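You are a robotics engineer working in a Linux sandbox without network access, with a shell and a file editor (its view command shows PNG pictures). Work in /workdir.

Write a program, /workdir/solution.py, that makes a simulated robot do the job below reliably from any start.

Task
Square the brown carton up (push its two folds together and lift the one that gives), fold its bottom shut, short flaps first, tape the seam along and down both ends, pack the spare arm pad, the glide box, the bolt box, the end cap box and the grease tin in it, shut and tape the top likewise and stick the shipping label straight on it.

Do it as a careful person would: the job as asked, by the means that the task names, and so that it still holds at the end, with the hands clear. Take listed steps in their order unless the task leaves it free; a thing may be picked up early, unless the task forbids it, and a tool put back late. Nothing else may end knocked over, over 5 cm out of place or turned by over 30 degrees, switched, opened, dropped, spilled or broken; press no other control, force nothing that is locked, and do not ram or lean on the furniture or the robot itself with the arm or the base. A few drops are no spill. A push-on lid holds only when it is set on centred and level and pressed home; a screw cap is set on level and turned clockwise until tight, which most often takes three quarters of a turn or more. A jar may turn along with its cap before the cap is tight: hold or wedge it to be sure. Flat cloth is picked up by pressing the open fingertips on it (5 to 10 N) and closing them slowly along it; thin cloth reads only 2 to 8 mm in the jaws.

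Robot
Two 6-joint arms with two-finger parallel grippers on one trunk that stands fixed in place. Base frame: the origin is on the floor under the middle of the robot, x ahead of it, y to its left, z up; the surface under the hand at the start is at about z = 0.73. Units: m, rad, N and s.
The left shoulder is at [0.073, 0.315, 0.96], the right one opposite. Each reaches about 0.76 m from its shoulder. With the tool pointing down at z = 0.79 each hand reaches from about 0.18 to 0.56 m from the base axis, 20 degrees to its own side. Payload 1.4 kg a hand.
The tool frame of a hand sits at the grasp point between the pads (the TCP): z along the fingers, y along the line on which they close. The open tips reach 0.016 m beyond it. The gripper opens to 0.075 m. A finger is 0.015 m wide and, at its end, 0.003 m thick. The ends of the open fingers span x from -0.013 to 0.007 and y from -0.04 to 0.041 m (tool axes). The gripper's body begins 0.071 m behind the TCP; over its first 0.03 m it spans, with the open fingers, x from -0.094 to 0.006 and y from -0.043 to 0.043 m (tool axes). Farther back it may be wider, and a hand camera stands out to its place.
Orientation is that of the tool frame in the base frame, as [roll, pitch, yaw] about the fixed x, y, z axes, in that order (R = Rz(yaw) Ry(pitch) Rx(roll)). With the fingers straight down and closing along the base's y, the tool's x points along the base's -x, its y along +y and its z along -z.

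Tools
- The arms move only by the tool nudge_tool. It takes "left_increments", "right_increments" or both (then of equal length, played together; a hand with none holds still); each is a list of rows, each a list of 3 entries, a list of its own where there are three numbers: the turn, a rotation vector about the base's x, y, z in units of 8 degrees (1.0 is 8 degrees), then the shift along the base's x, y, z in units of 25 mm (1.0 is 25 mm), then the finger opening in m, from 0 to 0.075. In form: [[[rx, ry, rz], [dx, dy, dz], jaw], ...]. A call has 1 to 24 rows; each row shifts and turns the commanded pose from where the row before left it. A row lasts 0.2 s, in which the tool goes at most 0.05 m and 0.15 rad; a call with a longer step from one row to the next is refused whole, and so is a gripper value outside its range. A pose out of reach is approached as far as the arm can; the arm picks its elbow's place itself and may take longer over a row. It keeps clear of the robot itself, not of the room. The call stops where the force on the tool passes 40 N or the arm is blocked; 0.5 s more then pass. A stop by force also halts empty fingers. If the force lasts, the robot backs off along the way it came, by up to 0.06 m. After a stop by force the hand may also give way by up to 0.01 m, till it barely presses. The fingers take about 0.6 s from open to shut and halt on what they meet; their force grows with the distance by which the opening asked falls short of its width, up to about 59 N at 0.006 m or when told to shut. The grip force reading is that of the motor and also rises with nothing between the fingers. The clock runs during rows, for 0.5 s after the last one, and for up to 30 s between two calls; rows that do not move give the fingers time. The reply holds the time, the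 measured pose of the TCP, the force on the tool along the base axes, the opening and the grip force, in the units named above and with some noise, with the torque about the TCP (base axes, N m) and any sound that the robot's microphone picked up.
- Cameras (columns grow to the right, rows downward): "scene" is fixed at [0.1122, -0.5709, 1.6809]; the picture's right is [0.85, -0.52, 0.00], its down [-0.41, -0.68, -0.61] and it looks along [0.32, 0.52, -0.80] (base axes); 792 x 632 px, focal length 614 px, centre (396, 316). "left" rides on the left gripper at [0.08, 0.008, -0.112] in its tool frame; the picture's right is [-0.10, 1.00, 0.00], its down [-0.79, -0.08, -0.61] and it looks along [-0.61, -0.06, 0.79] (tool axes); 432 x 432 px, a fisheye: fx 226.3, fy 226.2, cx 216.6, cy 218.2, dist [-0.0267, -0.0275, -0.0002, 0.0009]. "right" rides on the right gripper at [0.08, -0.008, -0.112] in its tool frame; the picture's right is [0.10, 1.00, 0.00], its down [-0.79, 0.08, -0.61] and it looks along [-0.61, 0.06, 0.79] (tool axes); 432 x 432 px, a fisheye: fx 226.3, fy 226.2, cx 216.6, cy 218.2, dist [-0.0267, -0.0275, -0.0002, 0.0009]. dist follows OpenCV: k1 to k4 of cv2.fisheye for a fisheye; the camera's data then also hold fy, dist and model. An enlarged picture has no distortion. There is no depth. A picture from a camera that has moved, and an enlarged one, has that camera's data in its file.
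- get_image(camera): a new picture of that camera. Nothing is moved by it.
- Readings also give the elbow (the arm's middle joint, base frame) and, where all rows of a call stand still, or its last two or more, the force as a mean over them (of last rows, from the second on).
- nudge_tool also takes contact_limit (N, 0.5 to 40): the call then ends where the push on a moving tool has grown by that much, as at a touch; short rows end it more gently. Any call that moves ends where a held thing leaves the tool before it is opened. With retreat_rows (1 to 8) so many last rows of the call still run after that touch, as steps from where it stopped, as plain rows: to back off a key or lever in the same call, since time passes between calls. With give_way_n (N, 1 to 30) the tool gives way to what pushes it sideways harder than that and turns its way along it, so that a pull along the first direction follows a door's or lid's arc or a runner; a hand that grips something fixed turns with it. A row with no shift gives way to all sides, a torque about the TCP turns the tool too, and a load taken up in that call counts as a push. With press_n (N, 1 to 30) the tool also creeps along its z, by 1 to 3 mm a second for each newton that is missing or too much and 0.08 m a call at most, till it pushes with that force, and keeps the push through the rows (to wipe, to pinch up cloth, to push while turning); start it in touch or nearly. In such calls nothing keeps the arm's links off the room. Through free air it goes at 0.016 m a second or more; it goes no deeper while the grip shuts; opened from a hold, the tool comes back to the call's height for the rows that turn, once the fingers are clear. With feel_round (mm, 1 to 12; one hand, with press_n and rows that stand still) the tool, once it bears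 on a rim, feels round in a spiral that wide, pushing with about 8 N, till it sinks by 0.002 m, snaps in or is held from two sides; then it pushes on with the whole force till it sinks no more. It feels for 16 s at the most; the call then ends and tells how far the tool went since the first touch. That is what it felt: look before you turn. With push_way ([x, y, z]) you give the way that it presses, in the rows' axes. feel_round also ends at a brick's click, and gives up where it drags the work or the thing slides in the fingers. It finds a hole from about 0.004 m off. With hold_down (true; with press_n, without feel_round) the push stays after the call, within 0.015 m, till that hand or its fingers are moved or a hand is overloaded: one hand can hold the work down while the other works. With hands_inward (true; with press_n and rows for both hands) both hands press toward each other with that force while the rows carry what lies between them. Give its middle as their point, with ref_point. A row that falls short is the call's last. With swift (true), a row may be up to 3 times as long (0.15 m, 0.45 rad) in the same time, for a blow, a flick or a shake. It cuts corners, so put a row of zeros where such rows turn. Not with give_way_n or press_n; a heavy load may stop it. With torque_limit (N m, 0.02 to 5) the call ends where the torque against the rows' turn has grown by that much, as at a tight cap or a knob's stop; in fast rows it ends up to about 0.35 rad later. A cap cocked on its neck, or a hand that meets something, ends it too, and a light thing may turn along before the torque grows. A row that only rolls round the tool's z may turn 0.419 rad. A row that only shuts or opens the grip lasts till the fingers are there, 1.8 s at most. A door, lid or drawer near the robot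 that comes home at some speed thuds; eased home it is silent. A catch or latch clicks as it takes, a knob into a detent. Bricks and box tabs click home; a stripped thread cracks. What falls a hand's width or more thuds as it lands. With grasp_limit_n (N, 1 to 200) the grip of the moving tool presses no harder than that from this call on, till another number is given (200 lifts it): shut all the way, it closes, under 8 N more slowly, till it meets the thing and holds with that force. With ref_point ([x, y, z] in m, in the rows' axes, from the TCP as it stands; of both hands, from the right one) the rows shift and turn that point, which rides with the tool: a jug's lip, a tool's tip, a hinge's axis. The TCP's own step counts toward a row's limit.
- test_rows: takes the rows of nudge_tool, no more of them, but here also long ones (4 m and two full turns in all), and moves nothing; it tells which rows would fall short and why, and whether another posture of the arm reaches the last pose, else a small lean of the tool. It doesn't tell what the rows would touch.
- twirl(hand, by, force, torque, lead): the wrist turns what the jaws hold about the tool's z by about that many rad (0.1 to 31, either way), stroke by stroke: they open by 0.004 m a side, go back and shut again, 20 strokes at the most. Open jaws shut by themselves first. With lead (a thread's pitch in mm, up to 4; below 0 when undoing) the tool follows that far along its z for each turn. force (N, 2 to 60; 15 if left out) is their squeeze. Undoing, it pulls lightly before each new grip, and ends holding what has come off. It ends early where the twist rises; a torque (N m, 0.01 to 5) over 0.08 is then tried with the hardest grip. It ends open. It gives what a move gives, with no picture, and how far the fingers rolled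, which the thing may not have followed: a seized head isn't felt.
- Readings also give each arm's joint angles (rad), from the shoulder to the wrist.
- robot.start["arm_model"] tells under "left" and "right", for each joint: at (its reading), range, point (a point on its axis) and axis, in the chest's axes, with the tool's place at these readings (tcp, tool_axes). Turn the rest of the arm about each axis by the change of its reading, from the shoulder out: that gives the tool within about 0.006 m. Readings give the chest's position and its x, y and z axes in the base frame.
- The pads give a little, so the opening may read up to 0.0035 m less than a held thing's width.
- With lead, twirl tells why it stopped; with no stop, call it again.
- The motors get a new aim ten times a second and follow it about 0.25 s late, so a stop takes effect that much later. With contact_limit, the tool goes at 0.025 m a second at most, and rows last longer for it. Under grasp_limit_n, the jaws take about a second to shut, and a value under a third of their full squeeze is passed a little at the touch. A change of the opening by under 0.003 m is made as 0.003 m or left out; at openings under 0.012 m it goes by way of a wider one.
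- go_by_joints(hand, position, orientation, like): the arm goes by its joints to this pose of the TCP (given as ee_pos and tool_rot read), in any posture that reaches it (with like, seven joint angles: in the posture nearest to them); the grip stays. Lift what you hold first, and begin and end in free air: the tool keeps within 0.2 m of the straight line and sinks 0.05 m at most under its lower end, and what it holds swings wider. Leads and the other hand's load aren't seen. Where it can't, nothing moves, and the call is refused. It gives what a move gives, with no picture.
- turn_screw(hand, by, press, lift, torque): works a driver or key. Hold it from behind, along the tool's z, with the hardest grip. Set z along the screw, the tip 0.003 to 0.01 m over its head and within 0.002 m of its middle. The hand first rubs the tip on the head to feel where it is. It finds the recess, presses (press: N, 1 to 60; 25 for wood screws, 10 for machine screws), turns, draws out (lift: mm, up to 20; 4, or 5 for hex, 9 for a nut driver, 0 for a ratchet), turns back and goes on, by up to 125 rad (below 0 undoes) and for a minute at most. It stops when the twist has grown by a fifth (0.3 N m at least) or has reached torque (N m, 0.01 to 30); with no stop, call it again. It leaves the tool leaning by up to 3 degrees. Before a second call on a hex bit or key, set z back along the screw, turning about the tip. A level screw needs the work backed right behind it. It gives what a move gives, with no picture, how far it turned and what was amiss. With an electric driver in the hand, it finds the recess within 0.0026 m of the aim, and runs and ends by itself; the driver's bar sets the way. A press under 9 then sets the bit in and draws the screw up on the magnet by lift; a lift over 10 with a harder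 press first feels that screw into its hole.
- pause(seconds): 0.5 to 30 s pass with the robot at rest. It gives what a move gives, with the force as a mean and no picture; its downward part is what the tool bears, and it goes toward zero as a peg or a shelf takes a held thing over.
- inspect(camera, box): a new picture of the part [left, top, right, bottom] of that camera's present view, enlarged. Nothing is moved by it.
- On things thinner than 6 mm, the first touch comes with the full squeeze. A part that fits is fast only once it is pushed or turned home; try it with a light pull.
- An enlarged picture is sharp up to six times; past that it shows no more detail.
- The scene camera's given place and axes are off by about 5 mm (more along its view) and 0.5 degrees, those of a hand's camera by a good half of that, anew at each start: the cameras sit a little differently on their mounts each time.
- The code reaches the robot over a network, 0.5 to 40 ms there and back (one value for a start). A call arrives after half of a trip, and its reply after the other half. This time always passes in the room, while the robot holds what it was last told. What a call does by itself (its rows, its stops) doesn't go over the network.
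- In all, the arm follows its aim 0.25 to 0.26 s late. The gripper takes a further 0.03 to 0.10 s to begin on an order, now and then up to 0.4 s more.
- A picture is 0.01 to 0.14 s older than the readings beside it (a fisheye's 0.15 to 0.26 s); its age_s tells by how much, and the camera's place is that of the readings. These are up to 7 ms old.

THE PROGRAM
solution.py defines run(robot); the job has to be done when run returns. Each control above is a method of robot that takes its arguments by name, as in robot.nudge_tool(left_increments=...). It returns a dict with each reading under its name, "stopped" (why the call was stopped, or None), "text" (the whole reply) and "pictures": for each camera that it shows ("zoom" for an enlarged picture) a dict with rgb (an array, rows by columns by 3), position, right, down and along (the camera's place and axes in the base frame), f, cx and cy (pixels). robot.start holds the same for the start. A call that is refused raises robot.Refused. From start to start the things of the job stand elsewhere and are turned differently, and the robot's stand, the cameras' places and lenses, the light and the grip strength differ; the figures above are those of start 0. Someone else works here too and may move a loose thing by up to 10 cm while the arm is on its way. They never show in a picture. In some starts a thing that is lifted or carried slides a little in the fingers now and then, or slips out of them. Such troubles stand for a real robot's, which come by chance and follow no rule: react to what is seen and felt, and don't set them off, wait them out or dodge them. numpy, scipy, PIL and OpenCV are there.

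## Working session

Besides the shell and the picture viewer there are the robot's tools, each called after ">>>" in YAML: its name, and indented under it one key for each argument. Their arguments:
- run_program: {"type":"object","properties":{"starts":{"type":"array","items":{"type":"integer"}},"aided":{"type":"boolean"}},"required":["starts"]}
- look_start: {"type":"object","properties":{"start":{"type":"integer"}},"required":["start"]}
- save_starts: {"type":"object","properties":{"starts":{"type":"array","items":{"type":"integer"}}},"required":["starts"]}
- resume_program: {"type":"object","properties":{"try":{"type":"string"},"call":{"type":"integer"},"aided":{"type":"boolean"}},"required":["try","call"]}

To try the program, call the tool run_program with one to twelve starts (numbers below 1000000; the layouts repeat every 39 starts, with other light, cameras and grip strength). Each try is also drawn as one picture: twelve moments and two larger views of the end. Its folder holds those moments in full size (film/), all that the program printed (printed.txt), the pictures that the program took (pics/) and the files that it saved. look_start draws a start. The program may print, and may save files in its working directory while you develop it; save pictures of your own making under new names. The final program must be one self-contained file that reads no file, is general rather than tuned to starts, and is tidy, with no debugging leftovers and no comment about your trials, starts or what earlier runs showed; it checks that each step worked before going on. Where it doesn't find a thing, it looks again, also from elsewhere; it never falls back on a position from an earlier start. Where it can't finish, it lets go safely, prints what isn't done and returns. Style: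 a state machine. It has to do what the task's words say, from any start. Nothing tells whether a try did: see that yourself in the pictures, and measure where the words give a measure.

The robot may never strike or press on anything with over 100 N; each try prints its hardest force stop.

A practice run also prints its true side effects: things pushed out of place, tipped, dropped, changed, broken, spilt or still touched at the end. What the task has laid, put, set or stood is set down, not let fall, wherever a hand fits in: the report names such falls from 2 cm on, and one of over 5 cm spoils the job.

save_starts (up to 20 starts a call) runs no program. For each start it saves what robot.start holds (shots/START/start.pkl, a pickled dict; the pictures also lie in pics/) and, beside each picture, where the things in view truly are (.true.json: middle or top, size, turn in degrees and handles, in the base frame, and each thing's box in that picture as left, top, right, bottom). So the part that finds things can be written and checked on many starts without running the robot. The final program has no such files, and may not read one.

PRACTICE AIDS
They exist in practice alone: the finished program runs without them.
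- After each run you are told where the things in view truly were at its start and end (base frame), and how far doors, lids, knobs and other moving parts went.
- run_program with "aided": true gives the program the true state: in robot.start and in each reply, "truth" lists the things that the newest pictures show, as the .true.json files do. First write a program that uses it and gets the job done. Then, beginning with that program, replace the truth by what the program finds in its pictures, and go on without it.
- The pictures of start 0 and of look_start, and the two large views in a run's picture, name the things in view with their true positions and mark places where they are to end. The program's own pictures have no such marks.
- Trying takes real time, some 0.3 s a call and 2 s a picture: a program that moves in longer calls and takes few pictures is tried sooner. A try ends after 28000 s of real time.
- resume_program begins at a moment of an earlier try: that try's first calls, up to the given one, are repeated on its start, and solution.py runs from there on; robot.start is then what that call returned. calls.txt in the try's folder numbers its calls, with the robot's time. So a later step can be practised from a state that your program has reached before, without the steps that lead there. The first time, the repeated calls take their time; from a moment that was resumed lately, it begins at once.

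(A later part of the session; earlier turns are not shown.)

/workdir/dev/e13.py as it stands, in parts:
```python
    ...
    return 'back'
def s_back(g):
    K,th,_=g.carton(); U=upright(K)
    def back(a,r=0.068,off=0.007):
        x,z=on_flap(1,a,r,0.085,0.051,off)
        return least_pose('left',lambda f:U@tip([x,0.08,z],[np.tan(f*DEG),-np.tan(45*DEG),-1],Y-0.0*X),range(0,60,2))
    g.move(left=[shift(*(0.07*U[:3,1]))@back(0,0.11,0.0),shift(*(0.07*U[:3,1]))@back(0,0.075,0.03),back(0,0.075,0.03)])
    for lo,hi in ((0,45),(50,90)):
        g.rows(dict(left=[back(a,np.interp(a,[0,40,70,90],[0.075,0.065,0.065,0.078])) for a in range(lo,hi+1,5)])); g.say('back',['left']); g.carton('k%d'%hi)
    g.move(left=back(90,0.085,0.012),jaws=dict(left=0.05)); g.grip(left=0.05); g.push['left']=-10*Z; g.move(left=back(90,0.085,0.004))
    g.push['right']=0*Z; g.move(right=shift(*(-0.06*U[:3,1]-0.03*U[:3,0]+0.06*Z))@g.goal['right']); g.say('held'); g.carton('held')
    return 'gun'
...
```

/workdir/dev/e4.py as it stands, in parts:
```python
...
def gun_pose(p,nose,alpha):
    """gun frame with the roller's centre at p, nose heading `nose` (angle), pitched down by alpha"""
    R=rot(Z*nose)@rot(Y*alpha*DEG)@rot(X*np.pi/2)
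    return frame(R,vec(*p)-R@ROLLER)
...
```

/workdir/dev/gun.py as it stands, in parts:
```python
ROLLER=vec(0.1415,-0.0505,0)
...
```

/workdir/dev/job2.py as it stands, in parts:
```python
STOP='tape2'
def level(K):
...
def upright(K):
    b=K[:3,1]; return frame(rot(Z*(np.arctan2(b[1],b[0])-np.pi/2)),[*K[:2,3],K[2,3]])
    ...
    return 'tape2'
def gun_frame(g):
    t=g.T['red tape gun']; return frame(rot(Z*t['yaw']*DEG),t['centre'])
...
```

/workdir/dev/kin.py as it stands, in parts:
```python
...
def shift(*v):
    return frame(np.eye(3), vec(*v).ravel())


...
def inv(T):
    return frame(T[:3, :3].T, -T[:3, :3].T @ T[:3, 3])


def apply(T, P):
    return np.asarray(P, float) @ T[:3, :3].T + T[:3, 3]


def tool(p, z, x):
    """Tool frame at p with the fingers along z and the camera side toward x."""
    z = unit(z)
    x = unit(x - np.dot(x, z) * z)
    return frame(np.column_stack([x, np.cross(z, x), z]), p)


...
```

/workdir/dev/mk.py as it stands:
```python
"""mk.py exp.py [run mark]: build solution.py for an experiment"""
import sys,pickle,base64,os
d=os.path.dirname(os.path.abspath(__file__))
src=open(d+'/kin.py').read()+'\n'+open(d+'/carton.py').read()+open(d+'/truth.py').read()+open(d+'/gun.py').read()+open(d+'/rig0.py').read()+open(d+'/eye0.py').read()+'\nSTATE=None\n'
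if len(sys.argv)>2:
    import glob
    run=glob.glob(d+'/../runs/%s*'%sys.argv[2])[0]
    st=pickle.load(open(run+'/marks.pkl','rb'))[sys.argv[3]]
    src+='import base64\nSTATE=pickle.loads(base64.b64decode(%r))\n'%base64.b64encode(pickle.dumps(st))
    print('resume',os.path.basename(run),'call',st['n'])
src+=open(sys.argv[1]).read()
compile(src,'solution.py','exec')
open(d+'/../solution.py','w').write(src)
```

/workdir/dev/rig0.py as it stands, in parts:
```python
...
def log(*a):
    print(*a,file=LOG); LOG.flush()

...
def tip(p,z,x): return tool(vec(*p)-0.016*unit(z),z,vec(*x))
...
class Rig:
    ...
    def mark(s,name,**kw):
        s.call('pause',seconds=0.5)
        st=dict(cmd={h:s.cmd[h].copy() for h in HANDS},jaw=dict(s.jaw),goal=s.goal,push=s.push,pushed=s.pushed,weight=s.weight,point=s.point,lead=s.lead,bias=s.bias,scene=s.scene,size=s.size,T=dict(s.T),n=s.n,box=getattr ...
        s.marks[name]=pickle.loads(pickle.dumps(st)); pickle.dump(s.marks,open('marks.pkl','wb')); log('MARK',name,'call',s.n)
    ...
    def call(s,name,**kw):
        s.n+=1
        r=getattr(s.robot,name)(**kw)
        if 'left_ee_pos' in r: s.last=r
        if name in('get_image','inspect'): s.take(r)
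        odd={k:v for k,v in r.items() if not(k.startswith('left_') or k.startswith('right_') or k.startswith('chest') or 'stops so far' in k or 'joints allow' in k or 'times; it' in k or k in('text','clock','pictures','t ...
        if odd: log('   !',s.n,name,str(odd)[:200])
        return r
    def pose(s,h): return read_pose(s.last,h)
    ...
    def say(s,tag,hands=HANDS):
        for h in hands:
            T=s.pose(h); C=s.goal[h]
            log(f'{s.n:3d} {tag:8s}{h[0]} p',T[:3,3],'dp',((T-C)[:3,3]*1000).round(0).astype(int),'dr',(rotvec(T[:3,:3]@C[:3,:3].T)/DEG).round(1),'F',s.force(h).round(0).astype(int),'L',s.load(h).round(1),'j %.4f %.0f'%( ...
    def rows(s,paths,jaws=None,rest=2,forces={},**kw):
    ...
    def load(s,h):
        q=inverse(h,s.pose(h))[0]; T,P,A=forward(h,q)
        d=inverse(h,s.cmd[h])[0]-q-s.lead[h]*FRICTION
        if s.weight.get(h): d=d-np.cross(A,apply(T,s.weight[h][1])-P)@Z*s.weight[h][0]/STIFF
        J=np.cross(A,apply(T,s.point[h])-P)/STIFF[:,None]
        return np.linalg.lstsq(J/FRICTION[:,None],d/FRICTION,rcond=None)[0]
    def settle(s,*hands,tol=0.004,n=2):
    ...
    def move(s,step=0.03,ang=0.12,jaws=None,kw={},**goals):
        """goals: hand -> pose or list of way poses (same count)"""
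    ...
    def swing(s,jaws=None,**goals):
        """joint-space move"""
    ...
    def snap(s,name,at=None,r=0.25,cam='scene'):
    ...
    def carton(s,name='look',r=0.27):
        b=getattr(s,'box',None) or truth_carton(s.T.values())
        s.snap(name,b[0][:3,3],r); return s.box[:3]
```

```bash
cd /workdir; dev/v 3 0.5 's*_{let,above,held,near,touch,edge,top}.png'
```

```text
/workdir/runs/044_start5
     s01_look K [ 0.46  -0.026  0.866] a[-0. -0. -1.] b[-0.76  0.65  0.  ] open 89 bot:90/94/90/90 top:1/0/2/-0
     s02_let K [ 0.459 -0.026  0.866] a[-0. -0. -1.] b[-0.76  0.65  0.  ] open 89 bot:53/94/53/90 top:2/0/2/-0
MARK gun call 121
     s03_gun K [ 0.459 -0.026  0.866] a[ 0. -0. -1.] b[-0.76  0.65 -0.  ] open 89 bot:53/94/53/88 top:2/0/2/-0
128 grip    r p [ 0.438 -0.373  0.77 ] dp [0 2 3] dr [ 0.3 -0.3  0.1] F [ 1 -2  6] L [0.2 0.1 0.4] j 0.0221 52
     s04_turned K [ 0.46  -0.026  0.866] a[ 0. -0. -1.] b[-0.76  0.65 -0.  ] open 89 bot:53/94/53/88 top:2/0/2/-0
[ 0.438 -0.41   0.771] {'name': 'red tape gun', 'centre': [0.44, -0.405, 0.771], 'size': [0.307, 0.125, 0.058], 'yaw': 65.0, 'tilt': 0, 'foot_top_z': [0.742, 0.8], 'handles': [[0.417, -0.498, 0.771]], 'at': 133}
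138 grip    r p [ 0.421 -0.479  0.766] dp [-1  0 -1] dr [ 0.1 -0.2 -0.3] F [1 0 4] L [-0.3  0.   0.4] j 0.0218 52
     s05_regrip K [ 0.46  -0.026  0.866] a[ 0. -0. -1.] b[-0.76  0.65 -0.  ] open 89 bot:53/94/53/88 top:2/0/2/-0
MARK hold call 141
     s06_look K [ 0.46  -0.026  0.866] a[ 0. -0. -1.] b[-0.76  0.65 -0.  ] open 89 bot:53/94/53/88 top:2/0/2/-0
     s07_above K [ 0.459 -0.026  0.866] a[ 0. -0. -1.] b[-0.76  0.65 -0.  ] open 89 bot:53/94/53/88 top:2/0/2/-0
147 held    l p [0.397 0.028 0.927] dp [-9  7 -6] dr [1.8 1.9 0.7] F [-2  3 19] L [  2.   -1.3 -14.2] j 0.0401 2
     s08_held K [ 0.459 -0.026  0.866] a[-0.  0. -1.] b[-0.76  0.65  0.  ] open 89 bot:90/94/89/91 top:2/0/2/-0
MARK tape call 149
     s09_look K [ 0.459 -0.026  0.866] a[-0.  0. -1.] b[-0.76  0.65  0.  ] open 89 bot:90/94/89/91 top:2/0/2/-0
   unreachable right 2 [-0.649  0.602  1.002  1.582  0.205  1.354]
   unreachable right 0 [-0.613  0.618  0.873  1.65   0.203  1.281]
157 near    r p [ 0.595 -0.138  1.092] dp [0 0 0] dr [ 0.1  0.  -0.3] F [ 4 -1 -1] L [-0. -0.  0.] j 0.0218 52
    roller [   0.002 -147.407    8.279]
     s10_near K [ 0.459 -0.026  0.866] a[-0.  0. -1.] b[-0.76  0.65  0.  ] open 89 bot:90/94/89/92 top:2/0/2/-0
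   ! 161 pause {'heard': 'rip'}
161 touch   r p [ 0.587 -0.131  1.091] dp [ 0 -1  0] dr [-0.   0.2 -0.3] F [14 -2 -1] L [-2.8  2.9 -0.1] j 0.0218 52
    roller [  -0.895 -136.385    7.809]
     s11_touch K [ 0.459 -0.026  0.866] a[-0.  0. -1.] b[-0.76  0.65  0.  ] open 89 bot:90/94/89/92 top:2/0/2/-0
   ! 163 nudge_tool {'heard': 'rip'}
163 edge    r p [ 0.587 -0.13   1.132] dp [ 1  0 -6] dr [ 0.   0.1 -0.3] F [ 1 -4 -9] L [-4.   1.7  0.9] j 0.0218 52
    roller [   0.226 -136.014   48.69 ]
     s12_edge K [ 0.459 -0.026  0.866] a[-0.  0. -1.] b[-0.76  0.65  0.  ] open 89 bot:90/94/89/92 top:2/0/2/-0
   ! 166 nudge_tool {'heard': 'rip'}
166 top     r p [ 0.469 -0.032  1.151] dp [ 0 -3 -1] dr [-1.8 -1.2 -1.3] F [6 3 3] L [-1.3  0.1 -3.3] j 0.0218 52
    roller [ -5.181 -40.168  67.017]
     s13_top K [ 0.459 -0.026  0.866] a[-0. -0. -1.] b[-0.76  0.65  0.  ] open 89 bot:90/94/90/92 top:2/0/2/-0
MARK tape2 call 168
```

View /workdir/view/m.png

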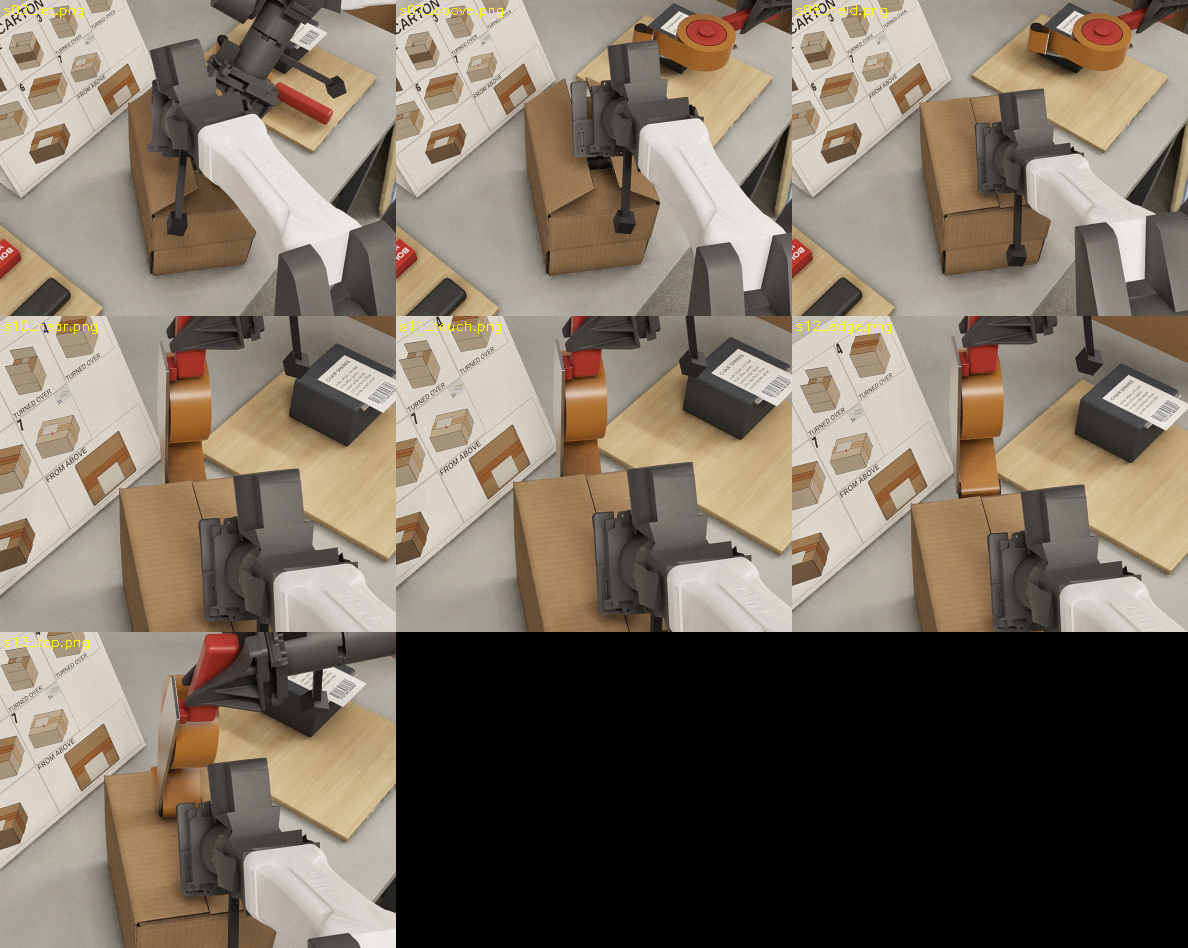

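```bash
cd /workdir
python3 - <<'E'
s=open('dev/job2.py').read()
a=s.index("def gun_frame(g):")
s=s[:a]+'''def s_tape2(g):
    K,th,_=g.carton(); U=upright(K); c,b=U[:3,0],U[:3,1]; nose=np.arctan2(-b[1],-b[0]); r=0.012; top=0.055; end=0.124
    P=lambda y,z,al:gun_pose(apply(U,[0,y,z]),nose,al)@g.H
    def shot(tag):
        g.say(tag,['right']); log('    roller',apply(inv(U)@g.pose('right')@inv(g.H),ROLLER)*1000); g.snap(tag,apply(g.pose('right')@inv(g.H),ROLLER),0.16)
    g.push['right']=-8*Z; g.move(right=P(-0.005,top+r,80),step=0.01)
    g.push['left']=0*Z; g.move(left=shift(*(0.02*b+0.05*Z))@g.goal['left']); g.swing(left=tool([0.33,0.36,0.98],[0.1,0,-1],-X)); shot('left')
    g.push['right']=-6*Z+1.5*b; g.move(right=P(end,top+r,35),step=0.012); shot('along')
    A=np.linspace(0,np.pi/2,6)[1:]
    g.rows(dict(right=[P(end+r*np.sin(a),top+r*np.cos(a),35-10*a) for a in A]),forces=dict(right=[-2*b*np.sin(a)-(1+5*np.cos(a))*Z for a in A])); shot('round')
    g.move(right=P(end+r,0.008,20),step=0.008); shot('down')
    g.mark('cut')
    for al in (40,55,70):
        g.move(right=P(end+r,0.008,al),ang=0.06); shot('a%d'%al)
    g.push['right']=0*Z; g.move(right=P(end+r+0.04,0.008,70),step=0.01); shot('off'); g.move(right=P(end+r+0.05,0.12,70)); g.carton('done')
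    return 'back'
'''+s[a:]
s=s.replace("STOP='tape2'","STOP='back'")
open('dev/job2.py','w').write(s)
E
python3 dev/mk.py dev/job2.py 044 tape2
```

```text
resume 044_start5 call 168
```

>>> resume_program:
  try: "044_start5"
  call: 168
  aided: true

```text
start 5: the program ran to its end; ended at 305 s after 24 calls; force stops 0; side effects: tape gun is still touched; picture: runs/045_start5/film.png
truly, at the start (base frame, m): brown carton middle [0.44, 0.025, 0.732], turned -90.0 degrees; spare arm pad middle [0.52, 0.318, 0.754], turned 90.0 degrees; brown carton inside top [0.395, 0.025, 0.818], turned -90.0 degrees; glide box middle [0.73, 0.278, 0.761], turned 90.0 degrees; bolt box middle [0.635, 0.273, 0.757], turned 90.0 degrees; end cap box middle [0.73, 0.373, 0.759], turned 180.0 degrees; grease tin middle [0.625, 0.368, 0.757], turned 90.0 degrees; shipping label middle [0.535, -0.515, 0.817], turned -90.0 degrees; brown carton back bottom flap middle [0.346, -0.145, 0.742], turned to 0.0 degrees (shut 90.0, open 0.0); brown carton front bottom flap middle [0.346, 0.025, 0.732], turned to 0.0 degrees (shut 90.0, open 0.0); brown carton back wall middle [0.44, -0.145, 0.742], turned to 178.0 degrees (shut 90.0, open 0.0); brown carton left bottom flap middle [0.35, 0.06, 0.739], turned to 0.0 degrees (shut 90.0, open 0.0); brown carton left wall middle [0.44, 0.06, 0.739], turned to 2.0 degrees (shut 90.0, open 0.0); brown carton back top flap middle [0.534, -0.145, 0.742], turned to 0.0 degrees (shut 90.0, open 0.0); brown carton front top flap middle [0.534, 0.025, 0.732], turned to 0.0 degrees (shut 90.0, open 0.0); brown carton left top flap middle [0.53, 0.06, 0.739], turned to 0.0 degrees (shut 90.0, open 0.0)
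truly, at the end (base frame, m): brown carton middle [0.425, -0.111, 0.866], turned -42.0 degrees; spare arm pad middle [0.52, 0.318, 0.754], turned 90.0 degrees; brown carton inside top [0.482, -0.046, 0.911], turned -42.0 degrees; glide box middle [0.73, 0.278, 0.761], turned 90.0 degrees; bolt box middle [0.635, 0.273, 0.757], turned 90.0 degrees; end cap box middle [0.73, 0.373, 0.759], turned 180.0 degrees; grease tin middle [0.625, 0.368, 0.757], turned 90.0 degrees; shipping label middle [0.535, -0.515, 0.817], turned -90.0 degrees; red tape gun middle [0.309, 0.089, 1.141], turned -33.0 degrees; brown carton left bottom flap middle [0.424, 0.005, 0.91], turned to 93.8 degrees (shut 90.0, open 0.0); brown carton left wall middle [0.392, 0.034, 0.866], turned to 89.2 degrees (shut 90.0, open 0.0); teal work t-shirt middle [0.477, 0.622, 0.774], its own corners (two of the hem, then the upper outer ends) [[0.383, 0.614, 0.734], [0.488, 0.642, 0.732], [0.397, 0.494, 0.742], [0.408, 0.682, 0.731]], the middle of its top edge [0.588, 0.59, 0.734], 12% lying open; order board middle [0.615, 0.318, 0.736], turned 90.0 degrees; brown carton front bottom flap middle [0.453, -0.078, 0.917], turned to 90.4 degrees (shut 90.0, open 0.0); brown carton back bottom flap middle [0.513, -0.015, 0.917], turned to 89.9 degrees (shut 90.0, open 0.0); brown carton left top flap middle [0.392, 0.034, 0.777], turned to 0.0 degrees (shut 90.0, open 0.0)
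truly, parts that move: brown carton back bottom flap turns from 90 (shut) to 0 (open) degrees: 0 at the start, 0 to 90.3 on the way, 89.9 at the end; brown carton front bottom flap turns from 90 (shut) to 0 (open) degrees: 0 at the start, 0 to 90.5 on the way, 90.4 at the end; brown carton back wall turns from 90 (shut) to 0 (open) degrees: 178 at the start, 90.8 to 178 on the way, 90.8 at the end; brown carton left bottom flap turns from 90 (shut) to 0 (open) degrees: 0 at the start, 0 to 94.1 on the way, 93.8 at the end; brown carton left wall turns from 90 (shut) to 0 (open) degrees: 2 at the start, 2 to 89.2 on the way, 89.2 at the end; brown carton back top flap turns from 90 (shut) to 0 (open) degrees: 0 at the start, 0 to 2.8 on the way, 1.8 at the end; brown carton front top flap turns from 90 (shut) to 0 (open) degrees: 0 at the start, 0 to 1.6 on the way, 0.9 at the end; brown carton left top flap turns from 90 (shut) to 0 (open) degrees: 0 at the start, 0 to 0 on the way, 0 at the end
```

```bash
cd /workdir; dev/v 3 0.5 's0[2-9]*.png s1*.png'
```

```text
/workdir/runs/045_start5
     s01_look K [ 0.459 -0.026  0.866] a[-0.  0. -1.] b[-0.76  0.65  0.  ] open 89 bot:90/94/90/92 top:2/0/2/-0
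   ! 170 nudge_tool {'heard': 'rip'}
172 left    r p [ 0.461 -0.027  1.15 ] dp [-3 -2 -2] dr [-0.9 -0.  -0.4] F [-1  0 -2] L [-0.9 -0.4 -6.2] j 0.0218 52
    roller [-6.12  -6.745 64.643]
     s02_left K [ 0.457 -0.024  0.866] a[ 0.  0. -1.] b[-0.75  0.66 -0.  ] open 89 bot:90/94/90/92 top:2/0/2/-0
   ! 174 nudge_tool {'heard': 'rip, rip'}
   ! 175 nudge_tool {'heard': 'rip'}
175 along   r p [0.234 0.169 1.064] dp [-14   9 -22] dr [2.5 5.4 2.8] F [ 0 -8 -6] L [ 0.3 -0.2 -1.2] j 0.0218 52
    roller [  0.835 156.841  29.793]
     s03_along K [ 0.457 -0.025  0.866] a[-0. -0. -1.] b[-0.75  0.66  0.  ] open 89 bot:90/94/90/92 top:2/0/2/-0
177 round   r p [0.217 0.182 1.028] dp [ 4 -9  2] dr [ 0.   0.1 -2.1] F [ 1 -1 -1] L [ 1.  -0.2 -0.1] j 0.0218 52
    roller [-11.191 127.54   56.484]
     s04_round K [ 0.462 -0.03   0.866] a[-0.  0. -1.] b[-0.76  0.65  0.  ] open 89 bot:90/94/90/92 top:2/0/2/-0
179 down    r p [0.218 0.181 0.986] dp [ 4 -8  4] dr [-0.2 -0.5 -2.4] F [-1  1  0] L [ 1.2 -0.2 -0.8] j 0.0218 52
    roller [-11.209 126.644  13.928]
     s05_down K [ 0.464 -0.032  0.866] a[-0.  0. -1.] b[-0.76  0.65  0.  ] open 89 bot:90/94/90/92 top:2/0/2/-0
MARK cut call 181
182 a40     r p [0.256 0.15  1.038] dp [ 5 -8 -2] dr [-1.6 -1.1 -2.2] F [ 0  7 -6] L [ 0.6 -0.6 -1.1] j 0.0218 52
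    roller [ -9.353 121.79   10.806]
     s06_a40 K [ 0.467 -0.035  0.866] a[-0. -0. -1.] b[-0.76  0.65  0.  ] open 89 bot:90/94/90/92 top:2/0/2/-0
184 a55     r p [0.293 0.116 1.068] dp [  6 -11  -3] dr [-2.4 -1.2 -2.4] F [ 0  6 -5] L [ 0.1 -0.4 -0.5] j 0.0218 52
    roller [-11.936 115.68    8.989]
     s07_a55 K [ 0.475 -0.041  0.866] a[-0.  0. -1.] b[-0.76  0.65  0.  ] open 89 bot:90/94/90/92 top:2/0/2/-0
   ! 186 nudge_tool {'heard': 'snap'}
186 a70     r p [0.334 0.081 1.085] dp [  6 -11  -5] dr [-3.  -1.3 -2. ] F [ 1  5 -6] L [-0.1 -0.3  0.1] j 0.0218 52
    roller [-11.349 113.386   5.887]
     s08_a70 K [ 0.483 -0.047  0.866] a[-0. -0. -1.] b[-0.75  0.66  0.  ] open 89 bot:90/94/90/92 top:1/0/2/-0
188 off     r p [0.293 0.113 1.087] dp [-5 -5 -2] dr [-0.6  0.3  0.1] F [-2 -8 -7] L [ 0.8  0.5 -0.2] j 0.0218 52
    roller [ -9.374 175.543   5.823]
     s09_off K [ 0.483 -0.047  0.866] a[-0.  0. -1.] b[-0.75  0.66  0.  ] open 89 bot:90/94/90/92 top:1/0/2/-0
     s10_done K [ 0.483 -0.047  0.866] a[-0.  0. -1.] b[-0.75  0.66  0.  ] open 89 bot:90/94/90/92 top:1/0/2/-0
MARK back call 192
```

View /workdir/view/m.png

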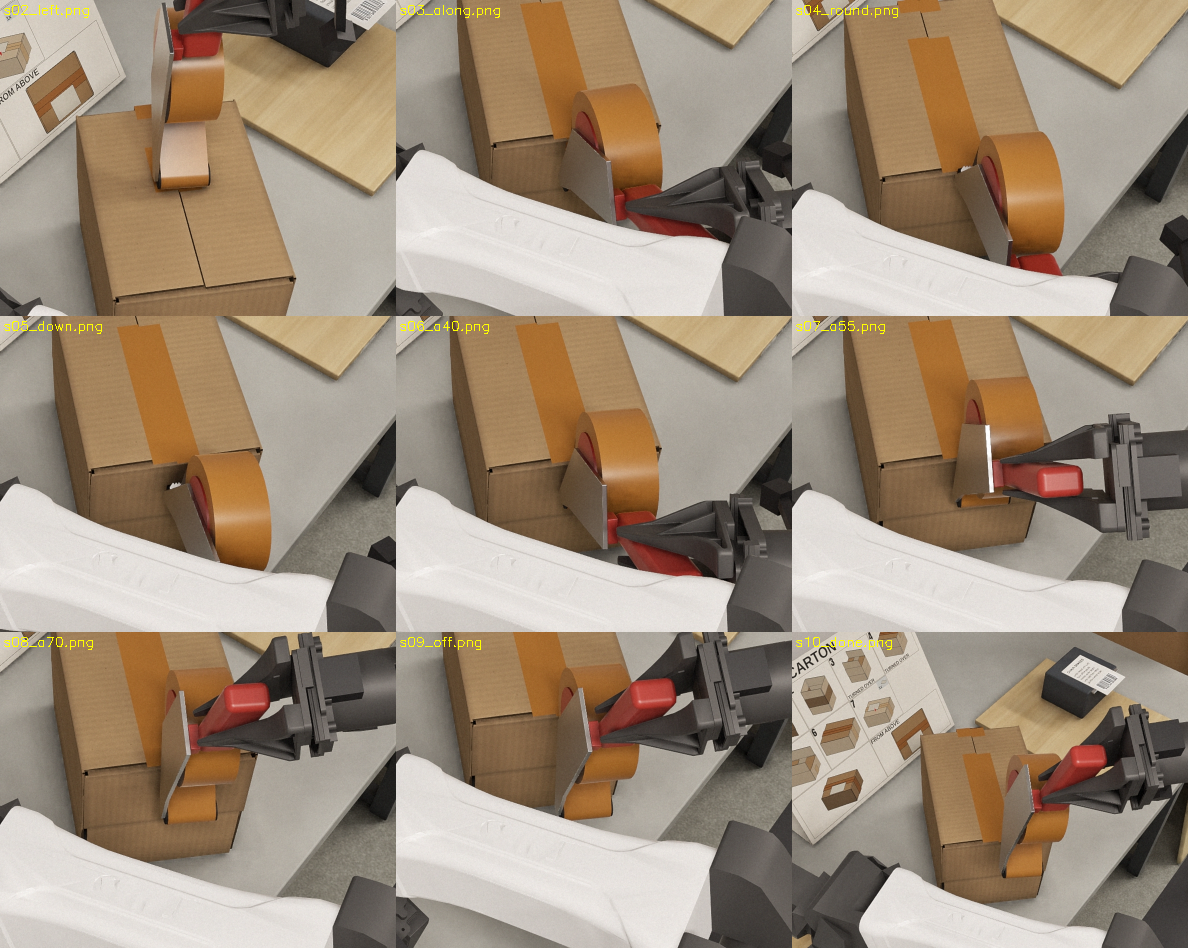

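```bash
cd /workdir
cat > dev/e14.py <<'E'
exec(open('/workdir/dev/job2.py').read()) if 0 else None
E
python3 - <<'E'
s=open('/workdir/dev/job2.py').read()
a=s.index("def gun_frame(g):")
s=s[:a]+'''def s_back(g):
    K,th,_=g.carton(); U=upright(K); c,b=U[:3,0],U[:3,1]; nose=np.arctan2(-b[1],-b[0])
    P=lambda y,z,al:gun_pose(apply(U,[0,y,z]),nose,al)@g.H
    g.move(right=[P(0,0.15,50),shift(0,-0.2,0)@P(-0.12,0.13,30)]); g.snap('all',K[:3,3],0.15)
    g.swing(left=tool([0.36,0.14,0.93],[0.6,-0.9,-0.75],Z)); g.snap('near',cam='left')
    g.swing(left=tool([0.33,0.36,0.98],[0.1,0,-1],-X))
    return None
'''+s[a:]
open('/workdir/dev/e14.py','w').write(s.replace("STOP='back'","STOP='x'").replace("g.swing(left=tool([0.36,0.14,0.93],[0.6,-0.9,-0.75],Z)); g.snap('near',cam='left')","g.swing(left=tool([0.37,0.10,0.88],[0.6,-0.6,-1],-X+Y)); g.snap('near',cam='left')"))
E
python3 dev/mk.py dev/e14.py 045 back
```

```text
resume 045_start5 call 192
```

>>> resume_program:
  try: "045_start5"
  call: 192
  aided: true

```text
start 5: the program ran to its end; ended at 314 s after 6 calls; force stops 0; side effects: tape gun is still touched; picture: runs/046_start5/film.png
truly, at the start (base frame, m): brown carton middle [0.44, 0.025, 0.732], turned -90.0 degrees; spare arm pad middle [0.52, 0.318, 0.754], turned 90.0 degrees; brown carton inside top [0.395, 0.025, 0.818], turned -90.0 degrees; glide box middle [0.73, 0.278, 0.761], turned 90.0 degrees; bolt box middle [0.635, 0.273, 0.757], turned 90.0 degrees; end cap box middle [0.73, 0.373, 0.759], turned 180.0 degrees; grease tin middle [0.625, 0.368, 0.757], turned 90.0 degrees; shipping label middle [0.535, -0.515, 0.817], turned -90.0 degrees; brown carton back bottom flap middle [0.346, -0.145, 0.742], turned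 to 0.0 degrees (shut 90.0, open 0.0); brown carton front bottom flap middle [0.346, 0.025, 0.732], turned to 0.0 degrees (shut 90.0, open 0.0); brown carton back wall middle [0.44, -0.145, 0.742], turned to 178.0 degrees (shut 90.0, open 0.0); brown carton left bottom flap middle [0.35, 0.06, 0.739], turned to 0.0 degrees (shut 90.0, open 0.0); brown carton left wall middle [0.44, 0.06, 0.739], turned to 2.0 degrees (shut 90.0, open 0.0); brown carton back top flap middle [0.534, -0.145, 0.742], turned to 0.0 degrees (shut 90.0, open 0.0); brown carton front top flap middle [0.534, 0.025, 0.732], turned to 0.0 degrees (shut 90.0, open 0.0); brown carton left top flap middle [0.53, 0.06, 0.739], turned to 0.0 degrees (shut 90.0, open 0.0)
truly, at the end (base frame, m): brown carton middle [0.425, -0.111, 0.866], turned -42.0 degrees; spare arm pad middle [0.52, 0.318, 0.754], turned 90.0 degrees; brown carton inside top [0.482, -0.046, 0.911], turned -42.0 degrees; glide box middle [0.73, 0.278, 0.761], turned 90.0 degrees; bolt box middle [0.635, 0.273, 0.757], turned 90.0 degrees; end cap box middle [0.73, 0.373, 0.759], turned 180.0 degrees; grease tin middle [0.625, 0.368, 0.757], turned 90.0 degrees; shipping label middle [0.535, -0.515, 0.817], turned -90.0 degrees; red tape gun middle [0.492, -0.264, 1.108], turned -41.0 degrees; brown carton front bottom flap middle [0.453, -0.078, 0.917], turned to 90.4 degrees (shut 90.0, open 0.0); brown carton right bottom flap middle [0.542, -0.098, 0.912], turned to 91.7 degrees (shut 90.0, open 0.0); brown carton back bottom flap middle [0.513, -0.015, 0.917], turned to 89.9 degrees (shut 90.0, open 0.0); brown carton right wall middle [0.574, -0.127, 0.866], turned to 89.2 degrees (shut 90.0, open 0.0); brown carton left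 bottom flap middle [0.424, 0.005, 0.91], turned to 93.8 degrees (shut 90.0, open 0.0); brown carton left wall middle [0.392, 0.034, 0.866], turned to 89.2 degrees (shut 90.0, open 0.0); brown carton back wall middle [0.542, 0.018, 0.866], turned to 90.8 degrees (shut 90.0, open 0.0)
truly, parts that move: brown carton back bottom flap turns from 90 (shut) to 0 (open) degrees: 0 at the start, 0 to 89.9 on the way, 89.9 at the end; brown carton front bottom flap turns from 90 (shut) to 0 (open) degrees: 0 at the start, 0 to 90.5 on the way, 90.4 at the end; brown carton back wall turns from 90 (shut) to 0 (open) degrees: 178 at the start, 90.8 to 178 on the way, 90.8 at the end; brown carton left bottom flap turns from 90 (shut) to 0 (open) degrees: 0 at the start, 0 to 94 on the way, 93.8 at the end; brown carton left wall turns from 90 (shut) to 0 (open) degrees: 2 at the start, 2 to 89.2 on the way, 89.2 at the end; brown carton back top flap turns from 90 (shut) to 0 (open) degrees: 0 at the start, 0 to 1.4 on the way, 1.4 at the end; brown carton front top flap turns from 90 (shut) to 0 (open) degrees: 0 at the start, 0 to 0.9 on the way, 0.9 at the end; brown carton left top flap turns from 90 (shut) to 0 (open) degrees: 0 at the start, 0 to 0 on the way, 0 at the end
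```

```bash
cd /workdir; dev/v 2 1 's0[2-9]*.png'; python3 - <<'E'
import pickle,glob
d=pickle.load(open(sorted(glob.glob('/workdir/runs/046*/s02*.pkl'))[0],'rb'))
print([t['name'] for t in d['truth']])
E
```

```text
/workdir/runs/046_start5
     s01_look K [ 0.483 -0.047  0.866] a[-0.  0. -1.] b[-0.75  0.66  0.  ] open 89 bot:90/94/90/92 top:1/0/2/-0
     s02_all K [ 0.483 -0.047  0.866] a[-0. -0. -1.] b[-0.75  0.66 -0.  ] open 89 bot:90/94/90/92 top:1/0/2/-0
     s03_near K [ 0.483 -0.047  0.866] a[-0.  0. -1.] b[-0.75  0.66  0.  ] open 89 bot:90/94/90/92 top:1/0/1/-0
['brown carton', 'spare arm pad', 'brown carton inside', 'glide box', 'bolt box', 'end cap box', 'grease tin', 'shipping label', 'red tape gun', 'brown carton front bottom flap', 'brown carton right bottom flap', 'brown carton back bottom flap', 'brown carton right wall', 'brown carton left bottom flap', 'brown carton left wall', 'teal work t-shirt']
```

View /workdir/view/m.png

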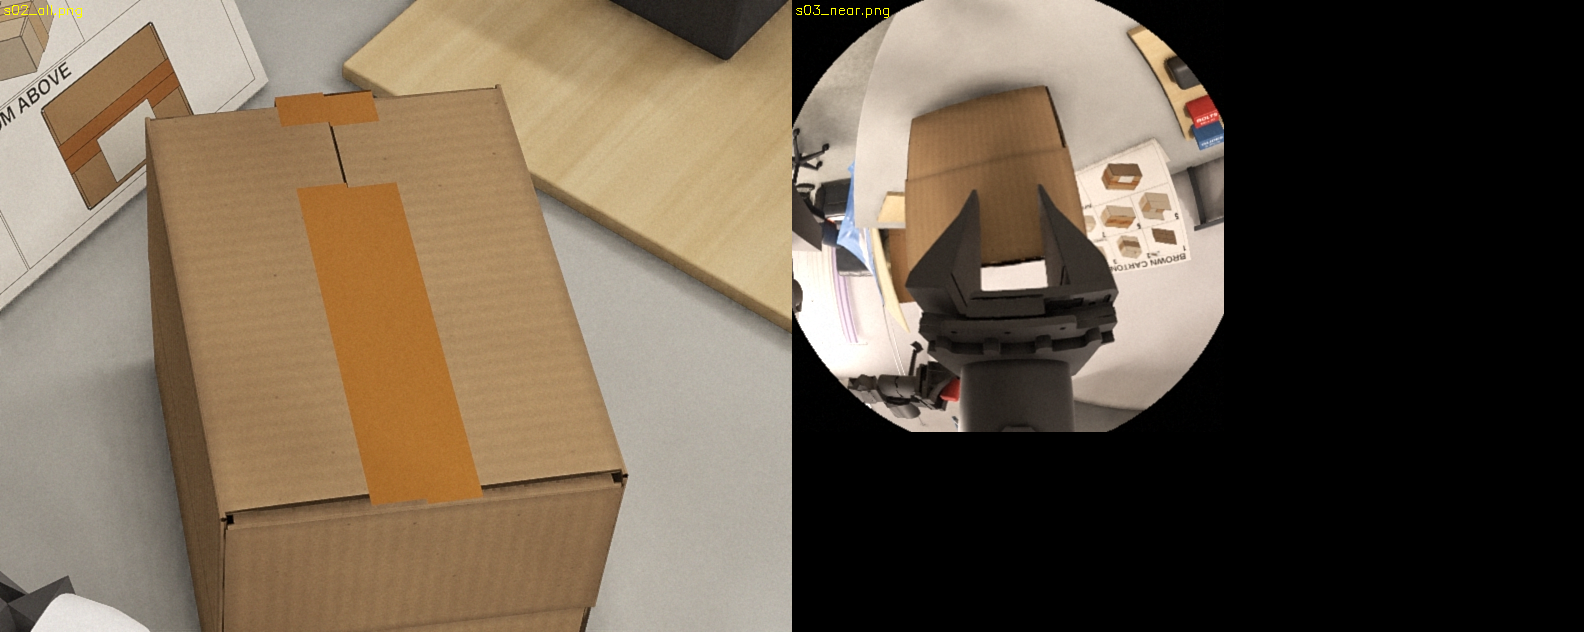

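```bash
cd /workdir; python3 - <<'E'
s=open('/workdir/dev/job2.py').read()
a=s.index("def gun_frame(g):")
s=s[:a]+'''def s_back(g):
    K,th,_=g.carton(); U=upright(K); c,b=U[:3,0],U[:3,1]; nose=np.arctan2(-b[1],-b[0]); r=0.012; top=0.055
    P=lambda y,z,al:gun_pose(apply(U,[0,y,z]),nose,al)@g.H
    g.move(right=[P(0,0.15,50),shift(0,-0.2,0)@P(-0.12,0.13,30)])
    L=lambda y,z:U@tip([0,y,top+z],[0,-1,-1],Y)
    g.swing(left=L(-0.082,0.05),jaws=dict(left=0)); g.move(left=L(-0.082,0.0),step=0.01); g.push['left']=-8*Z; g.move(left=L(-0.082,0.0)); g.call('pause',seconds=2); g.say('rub',['left']); g.push['left']=0*Z
    g.move(left=L(-0.07,0.06)); g.swing(left=tool([0.33,0.36,0.98],[0.1,0,-1],-X)); g.snap('rubbed',K[:3,3],0.15)
    for f in (1,2.5,5):
        g.move(right=[P(-0.09,0.15,50),P(-0.1,top+r+0.02,50)]); g.settle('right'); g.move(right=P(-0.1,top+r,50),step=0.005); g.push['right']=-f*Z; g.move(right=P(-0.1,top+r,50)); g.say('f',['right'])
        g.move(right=P(-0.075,top+r,50),step=0.005); g.say('f',['right']); g.push['right']=0*Z
        g.move(right=P(-0.04,top+r+0.04,50)); g.snap('rolled',K[:3,3],0.15)
    return None
'''+s[a:]
open('/workdir/dev/e14.py','w').write(s.replace("STOP='back'","STOP='x'"))
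E
python3 dev/mk.py dev/e14.py 045 back
```

```text
resume 045_start5 call 192
```

>>> resume_program:
  try: "045_start5"
  call: 192
  aided: true

```text
start 5: the program ran to its end; ended at 354 s after 31 calls; force stops 0; side effects: tape gun is still touched; picture: runs/047_start5/film.png
truly, at the start (base frame, m): brown carton middle [0.44, 0.025, 0.732], turned -90.0 degrees; spare arm pad middle [0.52, 0.318, 0.754], turned 90.0 degrees; brown carton inside top [0.395, 0.025, 0.818], turned -90.0 degrees; glide box middle [0.73, 0.278, 0.761], turned 90.0 degrees; bolt box middle [0.635, 0.273, 0.757], turned 90.0 degrees; end cap box middle [0.73, 0.373, 0.759], turned 180.0 degrees; grease tin middle [0.625, 0.368, 0.757], turned 90.0 degrees; shipping label middle [0.535, -0.515, 0.817], turned -90.0 degrees; brown carton back bottom flap middle [0.346, -0.145, 0.742], turned to 0.0 degrees (shut 90.0, open 0.0); brown carton front bottom flap middle [0.346, 0.025, 0.732], turned to 0.0 degrees (shut 90.0, open 0.0); brown carton back wall middle [0.44, -0.145, 0.742], turned to 178.0 degrees (shut 90.0, open 0.0); brown carton left bottom flap middle [0.35, 0.06, 0.739], turned to 0.0 degrees (shut 90.0, open 0.0); brown carton left wall middle [0.44, 0.06, 0.739], turned to 2.0 degrees (shut 90.0, open 0.0); brown carton back top flap middle [0.534, -0.145, 0.742], turned to 0.0 degrees (shut 90.0, open 0.0); brown carton front top flap middle [0.534, 0.025, 0.732], turned to 0.0 degrees (shut 90.0, open 0.0); brown carton left top flap middle [0.53, 0.06, 0.739], turned to 0.0 degrees (shut 90.0, open 0.0)
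truly, at the end (base frame, m): brown carton middle [0.421, -0.108, 0.866], turned -41.0 degrees; spare arm pad middle [0.52, 0.318, 0.754], turned 90.0 degrees; brown carton inside top [0.478, -0.043, 0.911], turned -41.0 degrees; glide box middle [0.73, 0.278, 0.761], turned 90.0 degrees; bolt box middle [0.635, 0.273, 0.757], turned 90.0 degrees; end cap box middle [0.73, 0.373, 0.759], turned 180.0 degrees; grease tin middle [0.625, 0.368, 0.757], turned 90.0 degrees; shipping label middle [0.535, -0.515, 0.817], turned -90.0 degrees; red tape gun middle [0.47, -0.04, 1.103], turned -41.0 degrees; brown carton left bottom flap middle [0.419, 0.008, 0.91], turned to 93.7 degrees (shut 90.0, open 0.0); brown carton back bottom flap middle [0.508, -0.012, 0.917], turned to 89.8 degrees (shut 90.0, open 0.0); brown carton front bottom flap middle [0.449, -0.076, 0.917], turned to 90.4 degrees (shut 90.0, open 0.0); brown carton right bottom flap middle [0.538, -0.095, 0.912], turned to 91.1 degrees (shut 90.0, open 0.0); brown carton left wall middle [0.387, 0.037, 0.866], turned to 89.1 degrees (shut 90.0, open 0.0); brown carton back wall middle [0.537, 0.021, 0.866], turned to 90.8 degrees (shut 90.0, open 0.0); brown carton right wall middle [0.57, -0.124, 0.866], turned to 89.2 degrees (shut 90.0, open 0.0)
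truly, parts that move: brown carton back bottom flap turns from 90 (shut) to 0 (open) degrees: 0 at the start, 0 to 89.9 on the way, 89.8 at the end; brown carton front bottom flap turns from 90 (shut) to 0 (open) degrees: 0 at the start, 0 to 90.4 on the way, 90.4 at the end; brown carton back wall turns from 90 (shut) to 0 (open) degrees: 178 at the start, 90.8 to 178 on the way, 90.8 at the end; brown carton left bottom flap turns from 90 (shut) to 0 (open) degrees: 0 at the start, 0 to 93.8 on the way, 93.7 at the end; brown carton left wall turns from 90 (shut) to 0 (open) degrees: 2 at the start, 2 to 89.2 on the way, 89.1 at the end; brown carton back top flap turns from 90 (shut) to 0 (open) degrees: 0 at the start, 0 to 0 on the way, 0 at the end; brown carton front top flap turns from 90 (shut) to 0 (open) degrees: 0 at the start, 0 to 0.9 on the way, 0.9 at the end; brown carton left top flap turns from 90 (shut) to 0 (open) degrees: 0 at the start, 0 to 0 on the way, 0 at the end
```

```bash
cd /workdir; dev/v 4 0.5 's0[2-9]*.png'
```

```text
/workdir/runs/047_start5
     s01_look K [ 0.483 -0.047  0.866] a[-0.  0. -1.] b[-0.75  0.66  0.  ] open 89 bot:90/94/90/92 top:1/0/2/-0
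198 rub     l p [ 0.533 -0.095  0.929] dp [-4 -2 -4] dr [0.3 0.1 0. ] F [ 3 -3  7] L [-0.4  1.1 -6.9] j 0.0000 0
     s02_rubbed K [ 0.479 -0.044  0.866] a[ 0. -0. -1.] b[-0.75  0.66 -0.  ] open 89 bot:90/94/90/92 top:1/0/2/-0
206 f       r p [ 0.479 -0.037  1.123] dp [ 2 -2  1] dr [-0.  -0.1 -0.6] F [-1 -1  1] L [ 0.7  0.1 -1.8] j 0.0218 52
207 f       r p [ 0.463 -0.02   1.123] dp [ 5 -1  1] dr [-0.2 -0.7 -0.8] F [7 4 0] L [-0.4 -0.  -1.2] j 0.0218 52
     s03_rolled K [ 0.479 -0.044  0.866] a[ 0. -0. -1.] b[-0.75  0.66 -0.  ] open 89 bot:90/94/90/91 top:1/0/2/-0
213 f       r p [ 0.478 -0.036  1.122] dp [1 0 0] dr [-0.1  0.2  0. ] F [-1  1  3] L [ 1.5  0.1 -3.8] j 0.0218 52
214 f       r p [ 0.463 -0.02   1.122] dp [ 5 -1  0] dr [-0.3 -0.4 -0.6] F [7 3 2] L [ 0.5  0.1 -3.4] j 0.0218 52
     s04_rolled K [ 0.479 -0.044  0.866] a[ 0. -0. -1.] b[-0.75  0.66 -0.  ] open 89 bot:90/94/90/91 top:1/0/2/-0
   ! 220 nudge_tool {'heard': 'rip'}
220 f       r p [ 0.478 -0.035  1.121] dp [ 1  0 -1] dr [-0.  -0.1  0.1] F [-1  1  5] L [ 1.3 -0.  -6.4] j 0.0218 52
   ! 221 nudge_tool {'heard': 'rip'}
221 f       r p [ 0.463 -0.021  1.121] dp [ 5 -2 -1] dr [-0.4 -0.5 -0.7] F [7 4 3] L [-0.1  0.2 -5.5] j 0.0218 52
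     s05_rolled K [ 0.479 -0.044  0.866] a[-0. -0. -1.] b[-0.75  0.66  0.  ] open 89 bot:90/94/90/91 top:1/0/2/-0
```

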